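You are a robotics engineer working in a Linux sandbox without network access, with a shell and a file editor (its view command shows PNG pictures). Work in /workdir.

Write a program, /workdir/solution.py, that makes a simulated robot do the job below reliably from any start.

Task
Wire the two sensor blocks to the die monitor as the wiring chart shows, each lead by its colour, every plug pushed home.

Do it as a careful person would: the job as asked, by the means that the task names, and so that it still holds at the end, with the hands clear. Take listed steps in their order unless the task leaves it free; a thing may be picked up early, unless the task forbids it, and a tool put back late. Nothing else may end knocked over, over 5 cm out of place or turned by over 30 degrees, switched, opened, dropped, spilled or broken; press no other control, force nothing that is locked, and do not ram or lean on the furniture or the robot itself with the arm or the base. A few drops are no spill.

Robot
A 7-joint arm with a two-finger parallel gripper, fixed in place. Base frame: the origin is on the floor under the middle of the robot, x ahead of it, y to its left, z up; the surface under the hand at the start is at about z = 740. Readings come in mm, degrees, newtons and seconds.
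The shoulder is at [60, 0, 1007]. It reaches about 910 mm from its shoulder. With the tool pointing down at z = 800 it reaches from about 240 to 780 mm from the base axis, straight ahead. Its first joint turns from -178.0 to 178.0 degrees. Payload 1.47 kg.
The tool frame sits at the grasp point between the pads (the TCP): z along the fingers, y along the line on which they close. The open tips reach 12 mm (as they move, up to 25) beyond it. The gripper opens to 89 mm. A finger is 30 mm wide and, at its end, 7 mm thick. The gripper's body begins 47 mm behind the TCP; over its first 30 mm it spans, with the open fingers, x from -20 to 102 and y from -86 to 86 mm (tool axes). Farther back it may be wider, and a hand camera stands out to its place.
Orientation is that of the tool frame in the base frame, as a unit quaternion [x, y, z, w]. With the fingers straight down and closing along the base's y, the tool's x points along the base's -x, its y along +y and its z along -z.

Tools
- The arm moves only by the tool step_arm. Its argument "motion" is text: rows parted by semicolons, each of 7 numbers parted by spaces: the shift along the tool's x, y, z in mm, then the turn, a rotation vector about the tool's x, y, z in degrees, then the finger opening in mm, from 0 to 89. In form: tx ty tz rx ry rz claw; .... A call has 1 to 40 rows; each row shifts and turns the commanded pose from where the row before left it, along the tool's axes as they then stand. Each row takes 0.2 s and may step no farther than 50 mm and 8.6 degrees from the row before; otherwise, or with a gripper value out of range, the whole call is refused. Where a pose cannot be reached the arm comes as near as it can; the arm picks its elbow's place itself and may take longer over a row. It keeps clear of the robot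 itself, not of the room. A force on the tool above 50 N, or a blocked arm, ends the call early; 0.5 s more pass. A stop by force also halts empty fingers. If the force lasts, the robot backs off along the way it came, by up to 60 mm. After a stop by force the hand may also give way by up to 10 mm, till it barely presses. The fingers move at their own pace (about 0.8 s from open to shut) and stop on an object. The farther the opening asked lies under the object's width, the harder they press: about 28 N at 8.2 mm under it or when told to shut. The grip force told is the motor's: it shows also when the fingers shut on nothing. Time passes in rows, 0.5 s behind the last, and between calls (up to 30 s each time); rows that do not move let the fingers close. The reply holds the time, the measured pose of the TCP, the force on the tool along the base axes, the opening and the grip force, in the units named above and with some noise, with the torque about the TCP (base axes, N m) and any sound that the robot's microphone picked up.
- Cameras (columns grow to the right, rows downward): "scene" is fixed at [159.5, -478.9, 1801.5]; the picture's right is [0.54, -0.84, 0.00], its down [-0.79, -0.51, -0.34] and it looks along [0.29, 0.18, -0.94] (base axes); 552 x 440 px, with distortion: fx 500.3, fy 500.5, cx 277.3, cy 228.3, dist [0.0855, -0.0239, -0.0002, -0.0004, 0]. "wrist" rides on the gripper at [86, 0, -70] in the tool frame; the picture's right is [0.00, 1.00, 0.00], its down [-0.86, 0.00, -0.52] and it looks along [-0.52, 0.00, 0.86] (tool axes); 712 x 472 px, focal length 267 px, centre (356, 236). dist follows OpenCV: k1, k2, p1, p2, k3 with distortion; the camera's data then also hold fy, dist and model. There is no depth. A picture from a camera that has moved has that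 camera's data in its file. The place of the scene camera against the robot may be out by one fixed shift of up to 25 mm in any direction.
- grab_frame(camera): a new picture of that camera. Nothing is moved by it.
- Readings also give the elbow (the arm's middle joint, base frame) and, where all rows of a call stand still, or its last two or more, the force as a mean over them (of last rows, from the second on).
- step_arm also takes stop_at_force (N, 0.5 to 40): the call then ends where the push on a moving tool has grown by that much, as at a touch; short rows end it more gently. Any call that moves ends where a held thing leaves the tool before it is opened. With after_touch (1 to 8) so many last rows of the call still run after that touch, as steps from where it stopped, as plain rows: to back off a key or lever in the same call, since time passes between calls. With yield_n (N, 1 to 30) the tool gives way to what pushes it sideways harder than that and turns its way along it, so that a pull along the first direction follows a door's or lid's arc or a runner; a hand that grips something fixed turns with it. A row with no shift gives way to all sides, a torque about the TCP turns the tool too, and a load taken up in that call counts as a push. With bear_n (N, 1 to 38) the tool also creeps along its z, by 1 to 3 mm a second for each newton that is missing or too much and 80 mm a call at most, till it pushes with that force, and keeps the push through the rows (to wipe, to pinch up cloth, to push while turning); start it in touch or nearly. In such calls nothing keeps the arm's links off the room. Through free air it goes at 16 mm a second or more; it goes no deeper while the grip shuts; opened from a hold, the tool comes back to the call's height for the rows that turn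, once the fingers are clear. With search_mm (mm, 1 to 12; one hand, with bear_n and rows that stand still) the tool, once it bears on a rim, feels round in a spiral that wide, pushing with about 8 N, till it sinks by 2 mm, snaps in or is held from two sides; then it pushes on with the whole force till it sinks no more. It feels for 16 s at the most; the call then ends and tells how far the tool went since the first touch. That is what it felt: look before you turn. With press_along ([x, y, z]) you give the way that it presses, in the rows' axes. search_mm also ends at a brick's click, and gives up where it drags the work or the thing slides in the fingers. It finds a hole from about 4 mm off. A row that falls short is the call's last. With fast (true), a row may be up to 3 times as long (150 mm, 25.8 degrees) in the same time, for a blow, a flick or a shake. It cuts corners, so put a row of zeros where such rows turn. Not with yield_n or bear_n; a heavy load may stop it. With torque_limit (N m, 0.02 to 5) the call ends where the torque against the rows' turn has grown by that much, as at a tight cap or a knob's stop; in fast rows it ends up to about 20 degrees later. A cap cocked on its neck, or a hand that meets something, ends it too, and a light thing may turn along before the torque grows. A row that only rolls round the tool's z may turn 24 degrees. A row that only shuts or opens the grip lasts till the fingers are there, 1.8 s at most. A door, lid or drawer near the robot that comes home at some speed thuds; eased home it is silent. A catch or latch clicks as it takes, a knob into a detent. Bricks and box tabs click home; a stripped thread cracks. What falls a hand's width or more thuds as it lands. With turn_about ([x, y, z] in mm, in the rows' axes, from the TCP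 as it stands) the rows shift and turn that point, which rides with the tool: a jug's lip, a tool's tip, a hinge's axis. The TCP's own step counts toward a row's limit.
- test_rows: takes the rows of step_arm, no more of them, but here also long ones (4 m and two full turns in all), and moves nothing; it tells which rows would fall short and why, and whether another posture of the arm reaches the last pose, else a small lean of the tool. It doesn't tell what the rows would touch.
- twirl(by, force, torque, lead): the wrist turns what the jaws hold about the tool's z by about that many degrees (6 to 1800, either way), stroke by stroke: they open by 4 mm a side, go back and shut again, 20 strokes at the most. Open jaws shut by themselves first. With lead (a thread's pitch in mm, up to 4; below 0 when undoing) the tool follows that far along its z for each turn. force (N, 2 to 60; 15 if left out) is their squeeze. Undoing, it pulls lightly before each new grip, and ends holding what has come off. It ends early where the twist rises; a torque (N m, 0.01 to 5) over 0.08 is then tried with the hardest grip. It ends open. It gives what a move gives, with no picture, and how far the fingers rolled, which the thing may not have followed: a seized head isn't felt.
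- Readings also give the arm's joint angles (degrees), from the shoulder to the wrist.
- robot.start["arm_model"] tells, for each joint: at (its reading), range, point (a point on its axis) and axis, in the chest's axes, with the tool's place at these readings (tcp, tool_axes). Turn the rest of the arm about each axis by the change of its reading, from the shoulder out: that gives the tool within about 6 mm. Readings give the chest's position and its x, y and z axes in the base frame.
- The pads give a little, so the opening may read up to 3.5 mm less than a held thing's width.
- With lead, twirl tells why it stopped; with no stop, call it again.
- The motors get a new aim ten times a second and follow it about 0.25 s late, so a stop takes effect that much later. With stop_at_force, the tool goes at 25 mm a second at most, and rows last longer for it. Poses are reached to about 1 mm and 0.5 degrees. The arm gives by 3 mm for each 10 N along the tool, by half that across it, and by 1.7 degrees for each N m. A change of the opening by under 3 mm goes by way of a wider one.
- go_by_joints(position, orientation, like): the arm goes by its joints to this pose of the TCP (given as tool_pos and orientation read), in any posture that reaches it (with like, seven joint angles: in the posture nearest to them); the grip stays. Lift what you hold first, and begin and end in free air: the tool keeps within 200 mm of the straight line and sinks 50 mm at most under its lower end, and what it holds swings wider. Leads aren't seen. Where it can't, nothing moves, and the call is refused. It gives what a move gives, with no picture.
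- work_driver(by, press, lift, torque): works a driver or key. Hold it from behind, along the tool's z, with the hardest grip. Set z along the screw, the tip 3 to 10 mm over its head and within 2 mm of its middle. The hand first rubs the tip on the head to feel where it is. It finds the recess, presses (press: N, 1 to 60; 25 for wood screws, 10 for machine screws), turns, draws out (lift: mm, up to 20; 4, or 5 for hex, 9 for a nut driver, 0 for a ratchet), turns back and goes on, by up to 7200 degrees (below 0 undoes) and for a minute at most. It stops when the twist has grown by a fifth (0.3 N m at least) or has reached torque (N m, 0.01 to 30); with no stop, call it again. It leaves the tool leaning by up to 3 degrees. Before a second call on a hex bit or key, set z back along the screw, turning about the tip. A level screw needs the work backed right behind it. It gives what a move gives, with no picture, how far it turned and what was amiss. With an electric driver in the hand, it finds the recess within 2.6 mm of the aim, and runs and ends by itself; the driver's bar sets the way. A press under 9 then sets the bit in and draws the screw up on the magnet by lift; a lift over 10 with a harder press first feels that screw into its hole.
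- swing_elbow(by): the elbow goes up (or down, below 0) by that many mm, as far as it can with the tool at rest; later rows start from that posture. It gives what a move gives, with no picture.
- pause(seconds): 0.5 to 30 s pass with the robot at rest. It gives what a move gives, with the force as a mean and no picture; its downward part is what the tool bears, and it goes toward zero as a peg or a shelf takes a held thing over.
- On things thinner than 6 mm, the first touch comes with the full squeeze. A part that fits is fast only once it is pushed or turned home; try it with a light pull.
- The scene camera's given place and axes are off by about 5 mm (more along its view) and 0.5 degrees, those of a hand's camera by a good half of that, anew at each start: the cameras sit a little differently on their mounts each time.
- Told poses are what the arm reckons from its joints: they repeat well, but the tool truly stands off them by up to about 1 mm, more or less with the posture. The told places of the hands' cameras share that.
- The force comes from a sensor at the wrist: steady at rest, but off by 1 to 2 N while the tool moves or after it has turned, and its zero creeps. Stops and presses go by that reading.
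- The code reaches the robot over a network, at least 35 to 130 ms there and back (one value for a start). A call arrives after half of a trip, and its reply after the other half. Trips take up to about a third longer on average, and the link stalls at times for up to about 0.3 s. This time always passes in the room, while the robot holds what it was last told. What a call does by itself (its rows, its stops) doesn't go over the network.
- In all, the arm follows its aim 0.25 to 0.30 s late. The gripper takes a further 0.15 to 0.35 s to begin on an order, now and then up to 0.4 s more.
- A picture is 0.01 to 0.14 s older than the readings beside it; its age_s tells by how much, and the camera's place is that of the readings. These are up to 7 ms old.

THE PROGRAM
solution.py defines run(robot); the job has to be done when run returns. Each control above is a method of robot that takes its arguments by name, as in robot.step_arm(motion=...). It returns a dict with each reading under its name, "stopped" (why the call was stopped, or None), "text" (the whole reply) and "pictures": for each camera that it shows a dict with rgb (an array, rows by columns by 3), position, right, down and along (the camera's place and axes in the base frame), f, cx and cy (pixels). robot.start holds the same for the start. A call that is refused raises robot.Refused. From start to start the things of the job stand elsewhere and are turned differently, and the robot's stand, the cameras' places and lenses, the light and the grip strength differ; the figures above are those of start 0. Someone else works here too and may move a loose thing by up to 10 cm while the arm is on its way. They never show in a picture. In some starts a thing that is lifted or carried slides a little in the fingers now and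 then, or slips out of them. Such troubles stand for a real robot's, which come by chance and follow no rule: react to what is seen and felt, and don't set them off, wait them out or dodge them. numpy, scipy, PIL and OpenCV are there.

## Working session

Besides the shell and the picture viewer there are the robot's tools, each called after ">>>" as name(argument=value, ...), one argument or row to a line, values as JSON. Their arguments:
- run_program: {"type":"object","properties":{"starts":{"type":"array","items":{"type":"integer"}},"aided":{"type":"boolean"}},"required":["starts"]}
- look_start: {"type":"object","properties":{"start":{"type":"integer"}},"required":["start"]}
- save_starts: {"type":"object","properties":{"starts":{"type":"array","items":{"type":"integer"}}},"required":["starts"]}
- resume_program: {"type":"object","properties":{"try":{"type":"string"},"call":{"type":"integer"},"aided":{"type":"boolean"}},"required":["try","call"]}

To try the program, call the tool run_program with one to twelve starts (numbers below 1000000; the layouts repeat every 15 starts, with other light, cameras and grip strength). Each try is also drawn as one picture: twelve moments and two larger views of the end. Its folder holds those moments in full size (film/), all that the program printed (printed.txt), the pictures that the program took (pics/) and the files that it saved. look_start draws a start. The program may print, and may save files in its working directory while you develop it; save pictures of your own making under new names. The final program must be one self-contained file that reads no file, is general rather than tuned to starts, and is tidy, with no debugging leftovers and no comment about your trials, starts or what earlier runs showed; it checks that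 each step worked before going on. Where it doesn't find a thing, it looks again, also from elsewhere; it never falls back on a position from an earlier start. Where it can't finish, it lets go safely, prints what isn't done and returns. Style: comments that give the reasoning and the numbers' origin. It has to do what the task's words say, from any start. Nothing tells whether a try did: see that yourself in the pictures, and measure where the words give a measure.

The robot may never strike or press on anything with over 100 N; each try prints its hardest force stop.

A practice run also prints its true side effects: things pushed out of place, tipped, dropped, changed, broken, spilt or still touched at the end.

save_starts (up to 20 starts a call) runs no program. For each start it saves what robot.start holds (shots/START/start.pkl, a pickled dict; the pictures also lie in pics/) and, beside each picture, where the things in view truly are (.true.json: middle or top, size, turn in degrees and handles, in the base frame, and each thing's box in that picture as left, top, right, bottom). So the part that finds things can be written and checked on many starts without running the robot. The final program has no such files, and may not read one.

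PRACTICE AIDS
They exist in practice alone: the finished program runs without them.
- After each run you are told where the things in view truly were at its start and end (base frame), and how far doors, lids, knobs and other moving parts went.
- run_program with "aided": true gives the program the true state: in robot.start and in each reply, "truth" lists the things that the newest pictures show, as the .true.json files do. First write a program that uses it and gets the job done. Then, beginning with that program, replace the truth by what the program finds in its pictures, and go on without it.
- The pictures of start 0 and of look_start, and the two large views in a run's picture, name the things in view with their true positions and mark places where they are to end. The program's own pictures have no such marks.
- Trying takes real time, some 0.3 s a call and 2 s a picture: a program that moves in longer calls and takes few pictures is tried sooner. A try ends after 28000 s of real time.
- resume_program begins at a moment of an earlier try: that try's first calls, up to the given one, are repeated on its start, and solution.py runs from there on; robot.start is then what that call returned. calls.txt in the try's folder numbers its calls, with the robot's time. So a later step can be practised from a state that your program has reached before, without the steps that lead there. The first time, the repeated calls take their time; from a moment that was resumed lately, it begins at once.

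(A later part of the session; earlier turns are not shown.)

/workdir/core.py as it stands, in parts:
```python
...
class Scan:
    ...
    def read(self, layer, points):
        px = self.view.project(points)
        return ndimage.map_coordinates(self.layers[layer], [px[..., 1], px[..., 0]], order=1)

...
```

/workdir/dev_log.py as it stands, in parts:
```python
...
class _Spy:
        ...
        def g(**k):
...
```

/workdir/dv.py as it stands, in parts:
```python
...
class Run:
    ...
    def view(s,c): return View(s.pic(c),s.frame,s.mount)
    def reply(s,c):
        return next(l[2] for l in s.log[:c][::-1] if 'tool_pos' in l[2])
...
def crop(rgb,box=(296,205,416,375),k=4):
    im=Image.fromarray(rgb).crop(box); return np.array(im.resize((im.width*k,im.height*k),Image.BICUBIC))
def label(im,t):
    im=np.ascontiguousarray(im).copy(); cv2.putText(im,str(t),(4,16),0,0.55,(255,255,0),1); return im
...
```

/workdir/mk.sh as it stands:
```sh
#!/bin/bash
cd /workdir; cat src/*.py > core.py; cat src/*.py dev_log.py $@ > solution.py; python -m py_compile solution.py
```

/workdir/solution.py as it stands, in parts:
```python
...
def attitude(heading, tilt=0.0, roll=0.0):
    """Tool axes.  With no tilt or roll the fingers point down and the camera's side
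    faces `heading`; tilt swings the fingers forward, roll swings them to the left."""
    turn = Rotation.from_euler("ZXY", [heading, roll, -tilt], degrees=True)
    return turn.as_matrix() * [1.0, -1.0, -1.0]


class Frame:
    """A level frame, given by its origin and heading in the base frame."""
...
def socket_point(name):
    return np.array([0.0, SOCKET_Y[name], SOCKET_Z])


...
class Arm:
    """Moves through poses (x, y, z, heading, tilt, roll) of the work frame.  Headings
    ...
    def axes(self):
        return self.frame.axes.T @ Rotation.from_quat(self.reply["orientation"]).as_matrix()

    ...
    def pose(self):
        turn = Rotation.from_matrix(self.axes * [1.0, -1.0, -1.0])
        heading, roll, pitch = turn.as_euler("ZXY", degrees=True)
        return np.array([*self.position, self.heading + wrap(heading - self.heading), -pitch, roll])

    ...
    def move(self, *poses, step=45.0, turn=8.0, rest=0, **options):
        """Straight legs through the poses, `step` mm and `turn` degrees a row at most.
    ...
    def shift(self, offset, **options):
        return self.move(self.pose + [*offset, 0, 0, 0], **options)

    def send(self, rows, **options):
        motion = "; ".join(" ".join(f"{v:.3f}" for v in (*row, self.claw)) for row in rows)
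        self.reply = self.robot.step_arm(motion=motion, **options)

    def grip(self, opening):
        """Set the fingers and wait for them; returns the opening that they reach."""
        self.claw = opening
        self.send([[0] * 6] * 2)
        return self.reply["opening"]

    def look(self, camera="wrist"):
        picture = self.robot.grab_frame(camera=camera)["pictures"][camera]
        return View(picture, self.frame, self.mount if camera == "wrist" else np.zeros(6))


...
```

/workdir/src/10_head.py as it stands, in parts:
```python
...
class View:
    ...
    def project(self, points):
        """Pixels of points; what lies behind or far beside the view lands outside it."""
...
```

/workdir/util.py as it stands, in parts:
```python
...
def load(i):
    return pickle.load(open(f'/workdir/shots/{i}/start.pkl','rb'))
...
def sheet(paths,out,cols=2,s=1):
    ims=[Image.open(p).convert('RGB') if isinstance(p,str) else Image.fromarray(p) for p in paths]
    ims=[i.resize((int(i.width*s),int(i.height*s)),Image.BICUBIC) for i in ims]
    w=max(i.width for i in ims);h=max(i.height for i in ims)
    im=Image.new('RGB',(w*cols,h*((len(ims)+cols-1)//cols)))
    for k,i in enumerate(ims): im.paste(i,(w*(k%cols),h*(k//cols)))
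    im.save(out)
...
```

View /workdir/v/s.png

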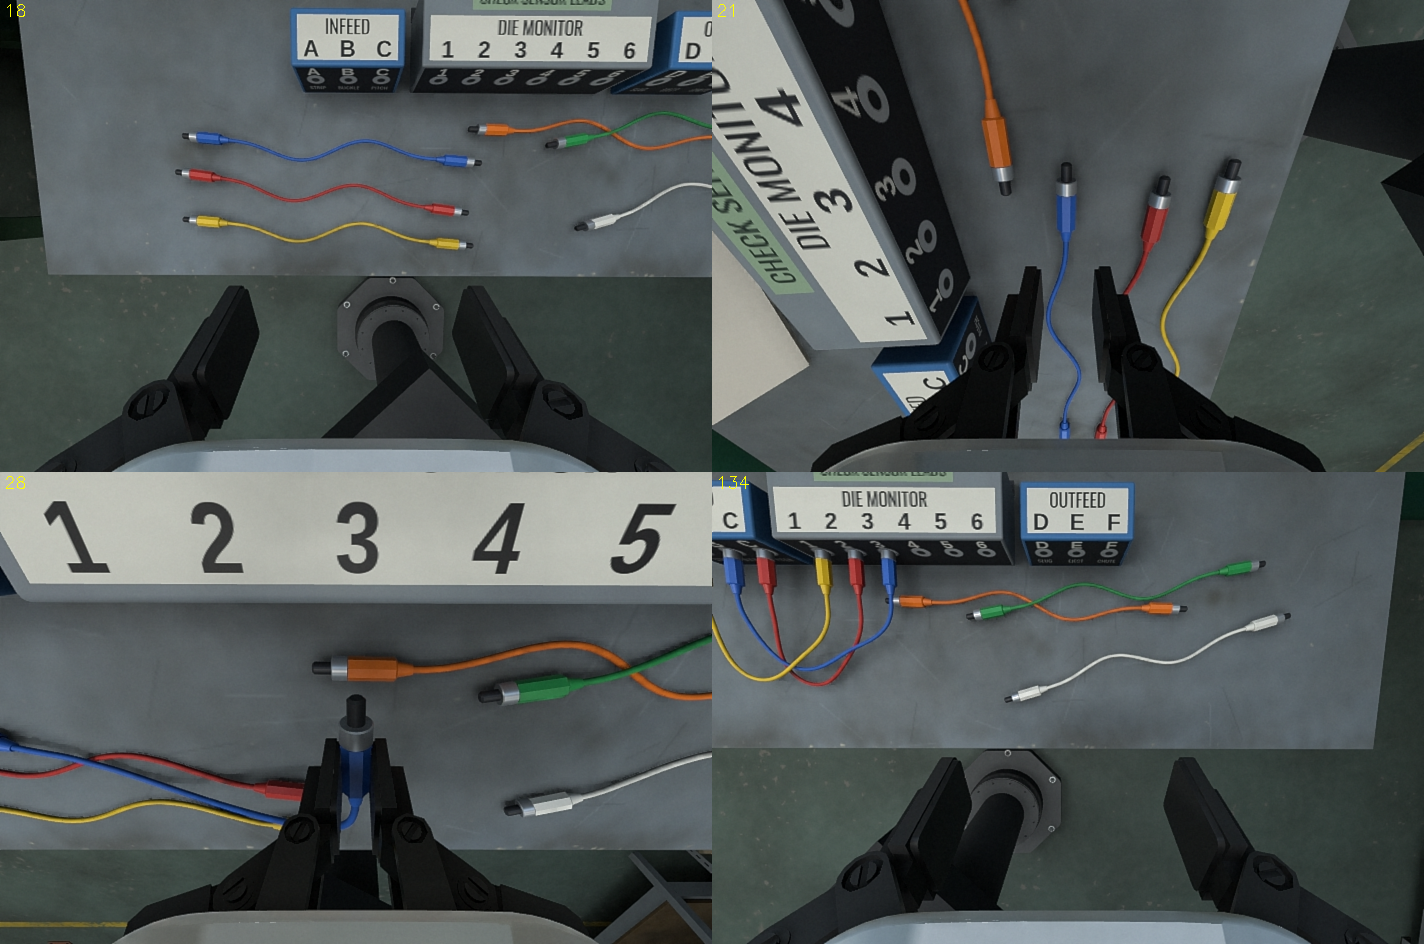

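```bash
cd /workdir && grep -h REFUSED runs/00[78]*/notes.txt | head; sed -n 25,36p runs/008_start5/calls.txt | cut -c1-160; cat ex3.py | head -40; python - <<'E'
from dv import *
r=Run('008_start5'); print(r.frame.origin.tolist(), r.frame.heading, r.mount.tolist(), r.grey); print(r.log[31][2]['text'])
import pickle; s=util.load(5); print(s.keys())
E
```

```text
25 41.2 s step_arm
26 41.2 s grab_frame
27 45.3 s step_arm
28 45.4 s grab_frame
29 46.6 s step_arm
30 46.6 s grab_frame
31 48.7 s step_arm
32 52.2 s step_arm
33 53.6 s step_arm
34 55.1 s step_arm
35 56.6 s step_arm
36 58.2 s go_by_joints
def run(robot):
    a=Arm(robot)
    def brief(tag,r): print(tag,r['tool_pos'],r['force'],r.get('mean force'),r['moment'],r['opening'],r['stopped'] and r['stopped'][:30],[ (k,v) for k,v in r.items() if 'sound' in k or 'hear' in k])
    for dy,dz in [(6,0),(4,0),(3,0),(2,0),(1,0),(-4,0),(-3,0),(-2,0),(0,4),(0,3),(0,2),(0,-4),(0,-3),(0,-2),(0,0)]:
        for _ in range(2): a.move([528,-149.4+dy,799.6+dz],toolR(0),still=1)
        f0=a.last['force']; p0=a.p
        r=a.move(a.p+[20,0,0],step=1,stop_at_force=4)
        brief(f'{dy} {dz} from {p0} {f0} ->',r)
        if (dy,dz)!=(0,0): a.move(a.p-[a.p[0]-528,0,0],step=4)
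    plugs(robot.grab_frame(camera='wrist'))
    for k in range(14):
        r=a.send([[1,0,0,0,0,0,0],[0]*7,[0]*7]); show('push',r)
        if abs(r['force'][0])>28: break
    plugs(robot.grab_frame(camera='wrist'))
    for k in range(16):
        r=a.send([[-1,0,0,0,0,0,0],[0]*7,[0]*7]); show('pull',r)
    plugs(robot.grab_frame(camera='wrist'))
[504.3071329182848, 434.58475465011196, 740.9504312235566] 45.06419823803362 [0.139310035258288, -0.36122155716972565, -3.393389370661854, 0.2453578688145901, 0.10631869393020704, -0.03650571712204198] [ 91.109375  98.31836  101.85449 ]
time: 52.2
tool_pos: [473.4, 430.8, 801.0]
orientation: [0.924, 0.383, -0.004, 0.0]
force: [-0.3, -0.6, -0.5]
moment: [-0.08, 0.03, -0.02]
opening: 13.9
gripper_force: 25.4
joint angles: [36.5, 36.3, 11.6, 95.2, -8.9, 49.8, 6.6]
elbow: [226.0, 135.9, 1212.9]
joints allow a turn about the tool's z of: [200.0, -210.0]
chest position: [-0.1, -0.2, 1007.0]
chest axes: [[1.0, 0.0, 0.0], [0.0, 1.0, 0.0], [0.0, 0.0, 1.0]]
heard: snap
stopped in row 13: the force on the tool changed by as much as was asked; the commanded pose now lies on the row's line, as far along as the tool got
dict_keys(['stopped', 'text', 'time', 'tool_pos', 'orientation', 'force', 'moment', 'opening', 'gripper_force', 'joint angles', 'elbow', 'chest position', 'chest axes', 'pictures', 'arm_model'])
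```

```bash
cd /workdir && cat runs/004_start0/printed.txt | cut -c1-170 | head -60
cat > ex4.py <<'E'
def run(robot):
    import pickle
    print(list(robot.start.keys()))
    if 'arm_model' not in robot.start:
        robot.start['arm_model']=MODEL
    a=Arm(robot); a.frame=Frame([504.307, 434.585, 740.95],45.064); a.mount=np.array([0.139,-0.361,-3.393,0.245,0.106,-0.0365]); a.claw=0
    tip=np.array([37.0,0.8,19.9])
    def F(): return np.round(a.frame.axes.T@a.reply['force'],1)
    def front(dy=0,dz=0,tilt=0,head=0): return np.array([*(socket_point('3')+[0,dy,dz]-attitude(head,tilt)@tip),head,tilt,0])
    def trial(tag,f,depth=6):
        a.move(f+[-6,0,0,0,0,0],step=5,rest=1)
        s=a.move(f+[depth,0,0,0,0,0],step=2,stop_at_force=12)
        print(tag,bool(s),np.round(a.pose-f,1),F(),a.reply.get('heard'))
        a.shift([-a.pose[0]+f[0]-8,0,0],step=4)
    a.move(front()+[-35,0,0,0,0,0],step=10)
    for dy,dz in [(0,1.5),(0,2.5),(0,3.5),(0,-1.5),(0,-2.5),(0,-3.5),(2,0),(3,0),(-2,0),(-3,0)]:
        trial((dy,dz),front(dy,dz))
    for dy,dz in [(3.5,0),(0,4),(-3,-3),(0,-6)]:
        f=front(dy,dz); a.move(f+[-6,0,0,0,0,0],step=5,rest=1)
        a.move(f+[6,0,0,0,0,0],step=2,stop_at_force=5); t=a.reply['time']
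        a.send([[0]*6]*3,bear_n=6,search_mm=7,press_along=[1,0,0])
        print('search',dy,dz,np.round(a.pose-front(),1),F(),a.reply.get('heard'),round(a.reply['time']-t,1),a.reply['text'].split('chest axes')[1][60:])
        a.shift([-a.pose[0]+f[0]-8,0,0],step=4); a.look()
    for tilt,head in [(5,0),(-5,0),(10,0),(-8,0),(0,6)]:
        f=front(0,0,tilt,head); a.move(f+[-6,0,0,0,0,0],step=5,rest=1)
        s=a.move(f+[20,0,0,0,0,0],step=2,stop_at_force=20)
        print('tilt',tilt,head,bool(s),np.round(a.pose-f,1),F(),a.reply.get('heard'))
        fs=[]
        for k in range(7):
            a.shift([-1.5,0,0],rest=2); fs.append(F()[0])
        print('   pull',fs,a.reply.get('heard'))
        a.shift([-a.pose[0]+f[0]-35,0,0],step=4); a.look()
E
python - <<'E'
import util
s=util.load(5)
open('/workdir/model.txt','w').write('MODEL='+repr(s['arm_model'])+'\n')
E
cat src/*.py model.txt ex4.py > solution.py; cat model.txt | cut -c1-300
```

```text
6 0 from [ 528.  -143.4  799.7] [0.6, -0.4, -1.0] -> [535.0, -144.3, 799.0] [0.1, -0.1, 0.1] None [-0.01, 0.09, -0.01] 14.9 stopped in row 11: the force o []
4 0 from [ 527.9 -145.   799.3] [0.3, 0.1, -0.4] -> [534.8, -144.8, 798.5] [-0.7, 0.1, -0.2] None [-0.03, 0.0, -0.01] 14.9 stopped in row 11: the force o []
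3 0 from [ 527.9 -146.6  799.3] [0.0, 0.1, 0.0] -> [535.1, -147.7, 799.2] [-0.1, -0.7, -0.6] None [-0.01, 0.03, -0.02] 14.9 stopped in row 10: the force o []
2 0 from [ 527.8 -146.7  800.2] [0.3, 0.1, 0.0] -> [536.0, -149.3, 799.2] [-0.1, -2.7, -2.4] None [-0.05, 0.02, -0.09] 14.9 stopped in row 11: the force o []
1 0 from [ 527.9 -148.6  799.6] [-0.3, 0.3, -0.9] -> [538.9, -149.2, 799.3] [-0.4, -1.1, -0.1] None [0.06, 0.0, -0.02] 14.9 stopped in row 14: the force o []
-4 0 from [ 528.3 -154.   799.6] [0.0, -0.3, -0.2] -> [534.8, -153.8, 799.4] [-0.2, -0.2, -0.6] None [0.04, 0.06, -0.01] 14.9 stopped in row 10: the force o []
-3 0 from [ 528.2 -152.5  799.1] [0.6, 0.2, -0.2] -> [535.9, -150.1, 798.9] [0.4, 2.7, 0.0] None [0.0, 0.01, 0.07] 14.9 stopped in row 11: the force o []
-2 0 from [ 528.1 -150.8  800.4] [-0.3, -0.3, 0.0] -> [536.3, -149.7, 799.2] [-1.2, 1.8, -1.6] None [0.02, 0.05, 0.04] 14.9 stopped in row 12: the force o []
0 4 from [ 527.7 -149.2  804. ] [0.1, 0.1, -0.9] -> [535.0, -149.3, 803.2] [-1.1, 0.1, -0.1] None [-0.02, -0.04, -0.01] 14.9 stopped in row 12: the force o []
0 3 from [ 527.6 -148.9  802.5] [0.0, 0.3, -0.1] -> [534.9, -149.2, 801.9] [-0.6, 0.1, -0.4] None [-0.02, 0.01, -0.01] 14.9 stopped in row 11: the force o []
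0 2 from [ 528.  -149.   801.5] [0.2, 0.1, -0.1] -> [535.9, -149.4, 799.4] [0.3, -1.0, -4.1] None [-0.01, 0.06, -0.04] 14.9 stopped in row 12: the force o []
0 -4 from [ 528.1 -149.3  795.5] [-0.2, 0.1, -0.1] -> [535.1, -148.6, 794.8] [-0.3, 0.1, -0.3] None [-0.04, 0.03, 0.0] 14.9 stopped in row 11: the force o []
0 -3 from [ 527.6 -150.1  796.7] [0.1, -0.2, -0.3] -> [535.4, -150.0, 797.6] [-0.7, 0.3, 0.6] None [-0.02, -0.01, 0.0] 14.9 stopped in row 10: the force o []
0 -2 from [ 527.6 -149.4  797.3] [0.0, 0.0, -0.1] -> [535.5, -149.7, 797.7] [0.1, -0.1, -0.2] None [0.04, 0.02, -0.01] 14.9 stopped in row 11: the force o []
0 0 from [ 528.3 -149.5  800. ] [-0.4, 0.1, -0.1] -> [538.6, -149.7, 799.1] [-0.1, 0.1, -0.8] None [0.0, 0.06, 0.01] 14.9 stopped in row 15: the force o []
     yellow plug [355.0, 112.0, 747.0] 10.0 90
     yellow plug [543.0, -150.0, 780.0] -90.0 91
     red plug [448.0, 189.0, 747.0] -3.0 91
     red plug [431.0, -168.0, 747.0] 177.0 91
     blue plug [508.0, 185.0, 747.0] 5.0 91
     blue plug [538.0, -172.0, 747.0] -175.0 91
     white plug [405.0, -383.0, 748.0] 19.0 89
     white plug [529.0, -718.0, 747.0] -160.0 91
     orange plug [427.0, -244.0, 747.0] 3.0 91
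     orange plug [446.0, -601.0, 747.0] -177.0 91
## push real 170.7 time: 128.8 | tool_pos: [538.7, -149.6, 799.2] | orientation: [1.0, -0.001, -0.001, -0.004] | force: [-1.6, -1.2, -1.9] | mean force: [-1.26, -1.0, -1.
## push real 171.8 time: 130.0 | tool_pos: [538.9, -149.7, 799.1] | orientation: [1.0, 0.0, -0.001, -0.004] | force: [-4.3, 0.4, 0.5] | mean force: [-4.01, 0.22, 0.44] | 
## push real 173.8 time: 131.1 | tool_pos: [540.5, -149.9, 799.1] | orientation: [1.0, 0.0, -0.001, -0.004] | force: [-3.6, 0.2, 0.2] | mean force: [-3.42, -0.06, -0.4] |
## push real 175.2 time: 132.3 | tool_pos: [541.0, -149.9, 799.1] | orientation: [1.0, 0.0, -0.001, -0.004] | force: [-5.6, -0.2, 0.8] | mean force: [-5.51, -0.1, 0.84] |
## push real 176.5 time: 133.5 | tool_pos: [541.4, -149.6, 799.3] | orientation: [1.0, 0.0, -0.002, -0.004] | force: [-6.3, 0.0, 1.1] | mean force: [-6.24, 0.0, 1.15] | m
## push real 178.1 time: 134.6 | tool_pos: [541.9, -149.7, 799.3] | orientation: [1.0, 0.0, -0.003, -0.004] | force: [-8.3, 0.9, 2.2] | mean force: [-8.19, 1.08, 2.27] | 
## push real 179.5 time: 135.8 | tool_pos: [542.1, -149.7, 799.4] | orientation: [1.0, 0.0, -0.003, -0.005] | force: [-9.5, 1.1, 2.9] | mean force: [-9.41, 1.07, 2.94] | 
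## push real 180.7 time: 136.9 | tool_pos: [542.3, -149.8, 799.3] | orientation: [1.0, -0.001, -0.004, -0.005] | force: [-10.6, 0.7, 3.4] | mean force: [-10.35, 0.75, 3.2
## push real 182.9 time: 138.1 | tool_pos: [542.7, -149.9, 799.3] | orientation: [1.0, 0.0, -0.004, -0.005] | force: [-11.5, 1.9, 4.1] | mean force: [-11.35, 1.94, 3.99] 
## push real 184.7 time: 139.3 | tool_pos: [545.2, -149.9, 799.3] | orientation: [1.0, 0.0, -0.003, -0.005] | force: [-9.0, 0.6, 3.1] | mean force: [-9.3, 0.61, 3.17] | m
## push real 186.6 time: 140.5 | tool_pos: [546.2, -149.7, 799.3] | orientation: [1.0, -0.001, -0.003, -0.005] | force: [-8.8, 0.1, 2.8] | mean force: [-9.02, 0.29, 2.88]
## push real 188.5 time: 141.6 | tool_pos: [547.1, -149.8, 799.3] | orientation: [1.0, -0.001, -0.004, -0.005] | force: [-9.2, 0.1, 2.9] | mean force: [-9.16, 0.01, 2.71]
## push real 190.2 time: 142.8 | tool_pos: [547.1, -149.9, 799.3] | orientation: [1.0, -0.001, -0.004, -0.005] | force: [-10.9, 0.3, 3.5] | mean force: [-10.83, 0.24, 3.5
## push real 192.1 time: 144.0 | tool_pos: [547.2, -149.9, 799.4] | orientation: [1.0, 0.0, -0.005, -0.005] | force: [-13.6, 1.2, 5.1] | mean force: [-13.69, 1.36, 5.1] |
     yellow plug [355.0, 110.0, 747.0] 13.0 90
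     yellow plug [551.0, -150.0, 780.0] -90.0 90
     red plug [448.0, 189.0, 747.0] -3.0 91
     red plug [431.0, -168.0, 747.0] 177.0 91
     blue plug [508.0, 185.0, 747.0] 5.0 91
     blue plug [538.0, -172.0, 747.0] -175.0 91
     white plug [405.0, -383.0, 748.0] 19.0 89
     white plug [529.0, -718.0, 747.0] -160.0 91
     orange plug [427.0, -244.0, 747.0] 3.0 91
     orange plug [446.0, -601.0, 747.0] -177.0 91
## pull real 194.9 time: 145.2 | tool_pos: [547.2, -149.9, 799.3] | orientation: [1.0, -0.001, -0.005, -0.005] | force: [-10.4, 0.7, 3.5] | mean force: [-10.52, 0.56, 3.4
## pull real 197.2 time: 146.4 | tool_pos: [547.2, -149.9, 799.3] | orientation: [1.0, 0.0, -0.005, -0.005] | force: [-8.7, 0.9, 2.8] | mean force: [-8.84, 0.83, 2.79] | 
## pull real 198.8 time: 147.5 | tool_pos: [547.1, -149.9, 799.3] | orientation: [1.0, 0.0, -0.003, -0.004] | force: [-5.5, -0.1, 1.1] | mean force: [-5.83, -0.06, 1.22] 
## pull real 200.4 time: 148.7 | tool_pos: [547.1, -149.9, 799.3] | orientation: [1.0, 0.0, -0.003, -0.004] | force: [-5.7, -0.3, 1.3] | mean force: [-5.66, -0.23, 1.2] |
## pull real 202.1 time: 149.9 | tool_pos: [547.0, -149.8, 799.2] | orientation: [1.0, -0.001, -0.001, -0.003] | force: [-2.8, -1.0, 0.0] | mean force: [-2.7, -0.96, -0.0
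## pull real 203.9 time: 151.0 | tool_pos: [547.0, -149.8, 799.2] | orientation: [1.0, 0.0, 0.0, -0.003] | force: [0.0, -0.8, -0.2] | mean force: [-0.51, -0.6, -0.45] | m
## pull real 205.4 time: 152.2 | tool_pos: [546.9, -149.8, 799.1] | orientation: [1.0, -0.001, 0.001, -0.004] | force: [4.1, -1.9, -3.9] | mean force: [4.17, -1.86, -4.08
## pull real 207.0 time: 153.3 | tool_pos: [546.9, -149.8, 799.1] | orientation: [1.0, 0.0, 0.002, -0.004] | force: [5.7, -1.4, -4.7] | mean force: [5.62, -1.47, -4.68] |
## pull real 209.4 time: 154.5 | tool_pos: [546.8, -149.8, 799.1] | orientation: [1.0, 0.0, 0.003, -0.003] | force: [8.7, -2.3, -6.4] | mean force: [8.62, -2.26, -6.3] | 
## pull real 210.5 time: 155.7 | tool_pos: [546.8, -149.7, 799.1] | orientation: [1.0, 0.0, 0.003, -0.003] | force: [8.8, -2.1, -6.3] | mean force: [8.69, -2.1, -6.31] | 
## pull real 211.8 time: 156.8 | tool_pos: [545.3, -149.7, 799.1] | orientation: [1.0, -0.001, 0.003, -0.003] | force: [9.1, -2.7, -6.7] | mean force: [9.07, -2.66, -6.84
MODEL={'at': [42.84, 2.14, 1.69, 95.81, -0.06, 82.02, -135.42], 'range': [[-175.0, 175.0], [-116.0, 118.0], [-175.0, 175.0], [-3.0, 181.0], [-175.0, 175.0], [-95.0, 178.0], [-175.0, 175.0]], 'point': [[60.0, 0.0, 0.0], [60.0, 0.0, 0.0], [68.0, 7.4, 292.8], [105.4, 44.2, 290.8], [355.0, 289.6, 320.2]
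```

>>> resume_program(
  try="008_start5",
  call=28,
)

```text
start 5: the program ran to its end; ended at 219 s after 106 calls; force stops 0; side effects: dg blue lead b is still touched; picture: runs/009_start5/film.png
truly, at the start (base frame, mm): yellow sensor lead middle [203.0, 468.0, 743.0]; yellow plug middle [88.0, 605.0, 747.0], turned 40.0 degrees; yellow plug middle [318.0, 331.0, 747.0], turned -140.0 degrees; red sensor lead middle [237.0, 513.0, 743.0]; red plug middle [128.0, 655.0, 747.0], turned 37.0 degrees; red plug middle [345.0, 371.0, 747.0], turned -143.0 degrees; blue sensor lead middle [288.0, 545.0, 743.0]; blue plug middle [172.0, 681.0, 747.0], turned 40.0 degrees; blue plug middle [403.0, 408.0, 747.0], turned -140.0 degrees; white sensor lead middle [635.0, 129.0, 743.0]; white plug middle [477.0, 214.0, 747.0], turned 62.0 degrees; white plug middle [792.0, 45.0, 747.0], turned -118.0 degrees; orange sensor lead middle [580.0, 286.0, 743.0]; orange plug middle [456.0, 415.0, 747.0], turned 44.0 degrees; orange plug middle [703.0, 157.0, 747.0], turned -136.0 degrees; green sensor lead middle [668.0, 225.0, 744.0]
truly, at the end (base frame, mm): yellow sensor lead middle [203.0, 468.0, 743.0]; yellow plug middle [88.0, 605.0, 747.0], turned 40.0 degrees; yellow plug middle [318.0, 331.0, 747.0], turned -140.0 degrees; red sensor lead middle [237.0, 513.0, 743.0]; red plug middle [128.0, 655.0, 747.0], turned 37.0 degrees; red plug middle [345.0, 370.0, 747.0], turned -143.0 degrees; blue sensor lead middle [316.0, 427.0, 756.0]; blue plug middle [224.0, 573.0, 747.0], turned 30.0 degrees; blue plug middle [448.0, 405.0, 780.0], turned -38.0 degrees; white sensor lead middle [635.0, 129.0, 743.0]; white plug middle [477.0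, 214.0, 747.0], turned 62.0 degrees; orange sensor lead middle [580.0, 286.0, 743.0]; orange plug middle [456.0, 415.0, 747.0], turned 44.0 degrees; orange plug middle [703.0, 157.0, 747.0], turned -136.0 degrees; green sensor lead middle [668.0, 225.0, 744.0]; green plug middle [521.0, 328.0, 748.0], turned 56.0 degrees
', 'elbow', 'chest position', 'chest axes', 'taken', 'pictures', 'arm_model']
(0, 1.5) False [ 4.2 -1.5 -1.6  0.1 -0.3 -0. ] [-4.7 -1.5 -1.2] None
(0, 2.5) False [ 3.8 -1.1 -1.9 -0.3 -0.7 -0.3] [-3.2 -1.1 -2. ] None
(0, 3.5) False [ 4.1 -1.2 -2.8 -0.4 -0.7 -0.3] [-3.9 -0.6 -1.8] None
(0, -1.5) False [ 0.7  0.  -1.  -0.  -0.9 -0. ] [-10.6  -0.4   3.3] None
(0, -2.5) True [ 0.5  0.  -0.9  0.1 -0.3 -0.1] [-1.  -0.4 -0.1] None
(0, -3.5) False [ 0.9  0.1 -1.1  0.1 -1.2 -0.1] [-11.4  -0.2   3.1] None
(2, 0) False [ 0.8  0.1 -0.9 -0.  -0.5 -0.3] [-11.2  -0.1   2.7] None
(3, 0) True [ 0.7 -0.4 -0.6 -0.  -0.5 -0.3] [-1.1 -0.2 -0.1] None
(-2, 0) False [ 4.8  0.3  0.2 -0.  -0.3 -0. ] [-3.5  0.3  0.1] None
(-3, 0) False [ 5.3  1.3  0.1  0.1 -0.1  0. ] [-3.1  1.3  0.5] None
search 3.5 0 [ 7.6 -1.4  0.9 -0.  -1.1 -0. ] [-0.6  0.4 -0.1] None 5.9 d in row 3: it sank and bears again, or is held from two sides; the commanded pose is now the measured one
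search 0 4 [ 7.3 -1.2  0.7 -0.4 -1.1 -0.6] [-0.6 -0.3 -0.8] None 6.3 d in row 3: it sank and bears again, or is held from two sides; the commanded pose is now the measured one
search -3 -3 [ 7.  -2.2  0.2  0.8 -0.7  0.3] [-1.3  0.3 -0.2] None 4.8 d in row 3: it sank and bears again, or is held from two sides; the commanded pose is now the measured one
search 0 -6 [ 7.6 -1.9  0.   0.3 -1.1  0.4] [-0.9  0.5 -0.3] None 12.8 d in row 3: it sank and bears again, or is held from two sides; the commanded pose is now the measured one
tilt 5 0 True [10.5 -1.3  0.3 -0.3 -0.5 -0.1] [ 3.6 -0.8 -1.2] None
   pull [np.float64(5.9), np.float64(12.2), np.float64(14.1), np.float64(14.1), np.float64(0.6), np.float64(-0.1), np.float64(-0.1)] None
tilt -5 0 True [10.  -1.5  0.  -0.1 -0.4  0.1] [ 2.2 -0.8 -0.6] None
   pull [np.float64(4.7), np.float64(8.3), np.float64(12.2), np.float64(3.7), np.float64(0.5), np.float64(0.4), np.float64(0.2)] None
tilt 10 0 True [ 6.3 -1.2  0.5 -0.2 -0.5  0.1] [-1.8 -1.   0.9] None
   pull [np.float64(2.1), np.float64(4.4), np.float64(1.1), np.float64(0.1), np.float64(0.1), np.float64(0.1), np.float64(0.3)] None
tilt -8 0 True [ 7.9 -1.6 -0.1 -0.  -0.4  0.1] [ 0.6 -1.3 -0.5] None
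   pull [np.float64(1.6), np.float64(6.1), np.float64(8.5), np.float64(0.4), np.float64(-0.1), np.float64(-0.1), np.float64(-0.1)] None
tilt 0 6 True [ 8.6 -1.2  0.4  0.  -0.6  0. ] [ 0.1  0.5 -0.4] None
   pull [np.float64(2.8), np.float64(5.8), np.float64(7.6), np.float64(1.1), np.float64(-1.1), np.float64(0.3), np.float64(0.3)] None
```

```bash
cd /workdir && cat > ex4.py <<'E'
def run(robot):
    a=Arm(robot); a.frame=Frame([504.307, 434.585, 740.95],45.064); a.mount=np.array([0.139,-0.361,-3.393,0.245,0.106,-0.0365]); a.claw=0
    tip=np.array([37.0,-0.8,19.9])
    def F(): return np.round(a.frame.axes.T@a.reply['force'],1)
    def front(dy=0,dz=0,tilt=0,head=0): return np.array([*(socket_point('3')+[0,dy,dz]-attitude(head,tilt)@tip),head,tilt,0])
    def say(tag,f): print(tag,np.round(a.pose-f,1),F(),a.reply.get('heard'),a.reply['opening'],(a.reply['stopped'] or '')[:70])
    def out(): a.move(a.pose+[-55-a.pose[0]-17,0,0,0,0,0],step=4); a.look()
    a.move(front()+[-35,0,0,0,0,0],step=10)
    f=front(14,0); a.move(f+[-6,0,0,0,0,0],step=5,rest=1)
    a.move(f+[6,0,0,0,0,0],step=2,stop_at_force=5); t=a.reply['time']
    a.send([[0]*6]*3,bear_n=6,search_mm=7,press_along=[1,0,0]); say('miss',f); print(a.reply['text'].split('chest axes')[1][60:]); out()
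    for tilt,head,mode in [(3,0,''),(5,0,''),(-5,0,''),(10,0,'yield'),(-8,0,'yield'),(10,0,'regrip'),(-10,0,'regrip')]:
        f=front(0,0,tilt,head); a.move(f+[-6,0,0,0,0,0],step=5,rest=1)
        a.move(f+[28,0,0,0,0,0],step=2,stop_at_force=20); say(f'tilt {tilt}',f)
        if mode=='yield':
            try:
                a.move(a.pose+[20,0,0,0,0,0],step=1,yield_n=3,stop_at_force=22); say('  yield',f)
            except robot.Refused as e: print(e)
        if mode=='regrip':
            d=a.pose[0]-f[0]
            a.grip(24); a.look(); g=front()+[d,0,0,0,0,0]; a.move(g,step=3,turn=4,rest=1); a.grip(0); say('  regrip',front())
            a.move(a.pose+[20,0,0,0,0,0],step=2,stop_at_force=20); say('  push',front())
        out()
E
cat src/*.py ex4.py > solution.py
```

```text
(no output)
```

>>> resume_program(
  try="008_start5",
  call=28,
)

```text
start 5: the program ran to its end; ended at 147 s after 46 calls; force stops 0; side effects: dg blue lead b is still touched; picture: runs/010_start5/film.png
truly, at the start (base frame, mm): yellow sensor lead middle [203.0, 468.0, 743.0]; yellow plug middle [88.0, 605.0, 747.0], turned 40.0 degrees; yellow plug middle [318.0, 331.0, 747.0], turned -140.0 degrees; red sensor lead middle [237.0, 513.0, 743.0]; red plug middle [128.0, 655.0, 747.0], turned 37.0 degrees; red plug middle [345.0, 371.0, 747.0], turned -143.0 degrees; blue sensor lead middle [288.0, 545.0, 743.0]; blue plug middle [172.0, 681.0, 747.0], turned 40.0 degrees; blue plug middle [403.0, 408.0, 747.0], turned -140.0 degrees; white sensor lead middle [635.0, 129.0, 743.0]; white plug middle [477.0, 214.0, 747.0], turned 62.0 degrees; white plug middle [792.0, 45.0, 747.0], turned -118.0 degrees; orange sensor lead middle [580.0, 286.0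, 743.0]; orange plug middle [456.0, 415.0, 747.0], turned 44.0 degrees; orange plug middle [703.0, 157.0, 747.0], turned -136.0 degrees; green sensor lead middle [668.0, 225.0, 744.0]
truly, at the end (base frame, mm): yellow sensor lead middle [203.0, 468.0, 743.0]; yellow plug middle [88.0, 605.0, 747.0], turned 40.0 degrees; yellow plug middle [318.0, 331.0, 747.0], turned -140.0 degrees; red sensor lead middle [237.0, 513.0, 743.0]; red plug middle [128.0, 655.0, 747.0], turned 37.0 degrees; red plug middle [345.0, 370.0, 747.0], turned -143.0 degrees; blue sensor lead middle [310.0, 429.0, 757.0]; blue plug middle [222.0, 576.0, 747.0], turned 27.0 degrees; blue plug middle [448.0, 405.0, 780.0], turned -45.0 degrees; white sensor lead middle [635.0, 129.0, 743.0]; white plug middle [477.0, 214.0, 747.0], turned 62.0 degrees; orange sensor lead middle [580.0, 286.0, 743.0]; orange plug middle [456.0, 415.0, 747.0], turned 44.0 degrees; orange plug middle [703.0, 157.0, 747.0], turned -136.0 degrees; green sensor lead middle [668.0, 225.0, 744.0]; green plug middle [521.0, 328.0, 748.0], turned 56.0 degrees
miss [ 0.6 -2.3  5.9  0.1 -0.4  0.2] [-6.2  1.4 -0.1] None 13.9 
, 1.0]]
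tilt 3 [12.2  0.1  0.4 -0.1 -0.7 -0.1] [-0.9 -0.2 -0.6] snap 13.9 stopped in row 15: the force on the tool changed by as much as was ask
tilt 5 [10.8 -0.1  0.3 -0.2 -0.3  0. ] [ 5.4  0.6 -2.6] None 13.9 stopped in row 13: the force on the tool changed by as much as was ask
tilt -5 [ 8.4 -0.1  0.5 -0.  -0.2  0.3] [-0.1  0.4  0.3] None 13.9 stopped in row 12: the force on the tool changed by as much as was ask
tilt 10 [ 6.3  0.2  0.4  0.  -0.5 -0.1] [-0.6 -0.3  1. ] None 13.9 stopped in row 11: the force on the tool changed by as much as was ask
  yield [ 7.5  0.2  1.1 -0.  -1.5  0.1] [ 0.4 -0.1 -0.4] None 13.9 stopped in row 12: the force on the tool changed by as much as was ask
tilt -8 [ 7.5  0.1 -0.2 -0.  -0.3 -0. ] [-0.4  0.1 -0.6] None 13.9 stopped in row 12: the force on the tool changed by as much as was ask
  yield [ 8.2 -0.1  0.4 -0.1 -1.4  0.2] [-1.3  0.6 -0.7] None 13.9 stopped in row 11: the force on the tool changed by as much as was ask
tilt 10 [ 6.5  0.  -1.  -0.1 -0.3  0.1] [ 0.8  0.3 -1.4] None 13.9 stopped in row 11: the force on the tool changed by as much as was ask
  regrip [ 6.8  0.2  0.   0.1 -0.4 -0.1] [0.8 0.6 0.3] None 13.9 
  push [ 9.2  0.1  0.4  0.1 -0.7 -0.3] [-1.6 -0.5  1.5] None 13.9 stopped in row 6: the force on the tool changed by as much as was aske
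tilt -10 [13.4  0.1 -0.5 -0.  -0.5 -0.4] [-0.8 -0.2 -0.6] snap 13.9 stopped in row 16: the force on the tool changed by as much as was ask
  regrip [12.9 -0.1 -0.1 -0.  -0.  -0.1] [-1.4 -0.1 -0.1] None 13.9 
  push [13.2 -0.1 -0.1  0.1 -0.1  0. ] [-0.9  0.4  0.3] None 13.6 stopped in row 6: the force on the tool changed by as much as was aske
```

```bash
cd /workdir && ./mk.sh && python - <<'E'
from dv import *
r=Run('008_start5'); 
ims=[]
import re
L=open(r.dir+'/notes.txt').read().split('\n')
print([l[:90] for l in L if 'gaps' in l or '== plug D' in l])
for n in ['008_start6','008_start7','008_start8','008_start10','008_start11','007_start3']:
    q=Run(n); g=[l for l in open(q.dir+'/notes.txt').read().split('\n') if 'gaps' in l]; print(n,g[-1])
    c=int(g[-1].split()[0])-1; c=max(k for k in q.files if k<=c+1); v=q.view(c)
    for s in '4D':
        x,y=v.project(socket_point(s)-[25,0,0]).astype(int); ims.append(label(crop(v.rgb,(x-35,y-55,x+35,y+55),3),n[4:]+s))
util.sheet(ims,'v/s.png',cols=6)
E
```

```text
['134 gaps ((1 -0.26) (2 -0.08) (3 0.30) (A -0.34) (B 0.35) (C -0.47))', '214 == plug D white', '241 == plug D white', '281 gaps ((4 None) (5 None) (6 0.10) (D -1.07) (E 0.42) (F 0.46))']
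008_start6 260 gaps ((4 -2.03) (5 -0.27) (6 -0.35) (D -1.13) (E 0.17) (F -0.55))
008_start7 252 gaps ((4 -1.37) (5 0.23) (6 0.27) (D -1.15) (E 0.81) (F 0.24))
008_start8 266 gaps ((4 6.41) (5 0.69) (6 -0.09) (D -1.01) (E 0.42) (F 0.13))
008_start10 266 gaps ((4 -0.54) (5 0.45) (6 0.59) (D -0.18) (E 1.15) (F 1.11))
008_start11 252 gaps ((4 -1.48) (5 0.76) (6 0.37) (D -0.89) (E 0.70) (F 1.04))Traceback (most recent call last):
  File "<stdin>", line 8, in <module>
IndexError: list index out of range
```

View /workdir/v/s.png

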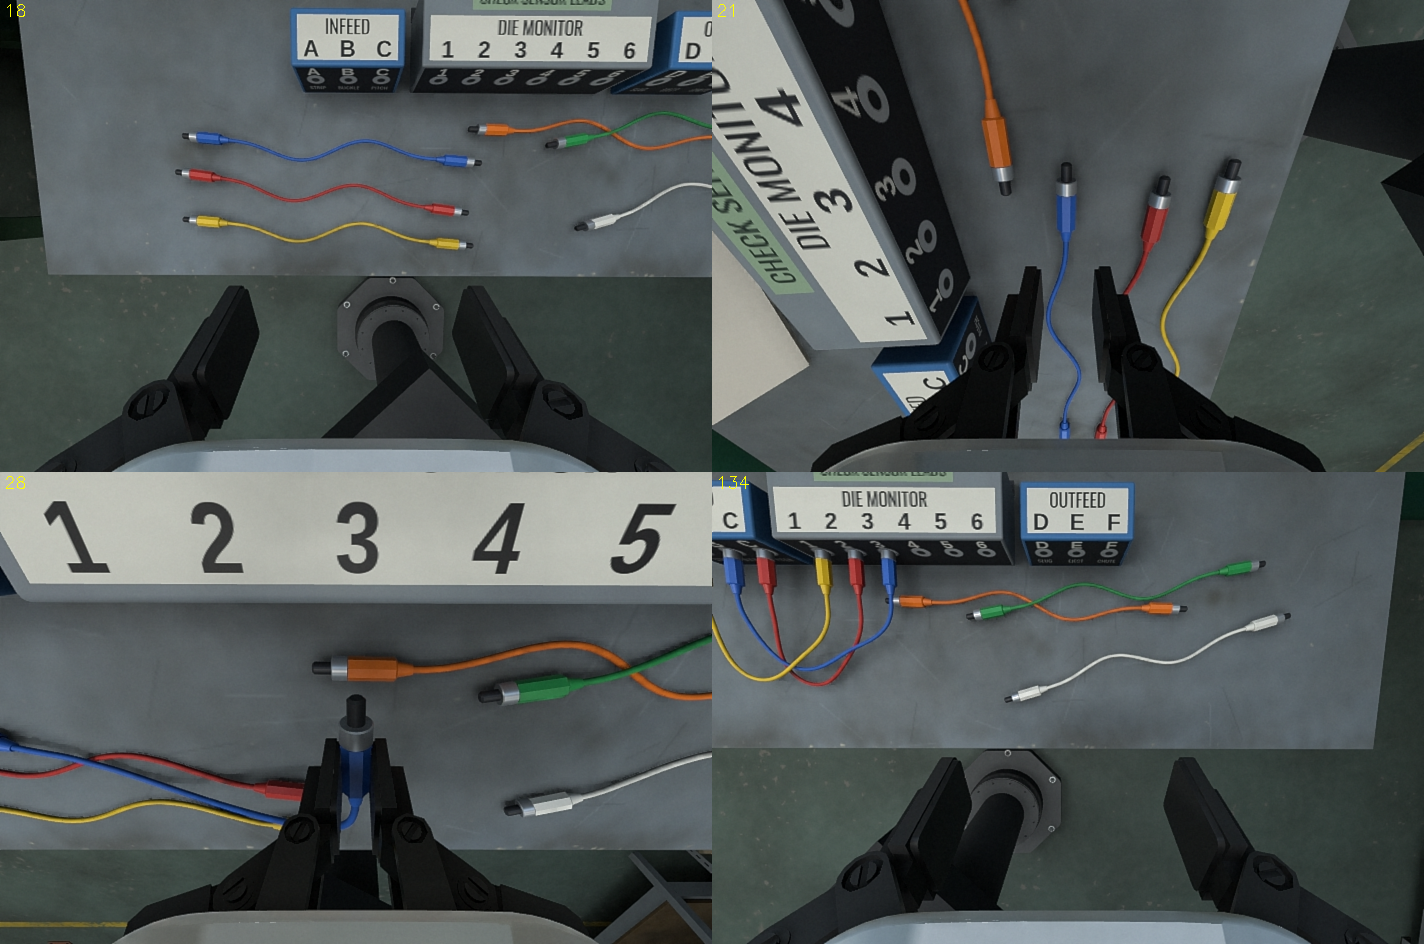

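```bash
cd /workdir && cat > t_gap.py <<'E'
from dv import *
import re
def insp(names):
    for n in names:
        q=Run(n)
        for l in open(q.dir+'/notes.txt').read().split('\n'):
            if ' gaps ' in l:
                c=int(l.split()[0]); c=max(k for k in q.files if k<=c); yield n,q,c,re.findall(r'\((\w) ',l)
R8=[f'008_start{k}' for k in (5,6,7,8,10,11)]
if __name__=='__main__':
    ims=[]
    for n,q,c,ss in insp(R8):
        v=q.view(c)
        for s in ss:
          if s in '4D':
            x,y=v.project(socket_point(s)-[25,0,0]).astype(int); ims.append(label(crop(v.rgb,(x-35,y-55,x+35,y+55),3),n[4:]+s))
    util.sheet(ims,'v/s.png',cols=6)
E
python t_gap.py
```

```text
(no output)
```

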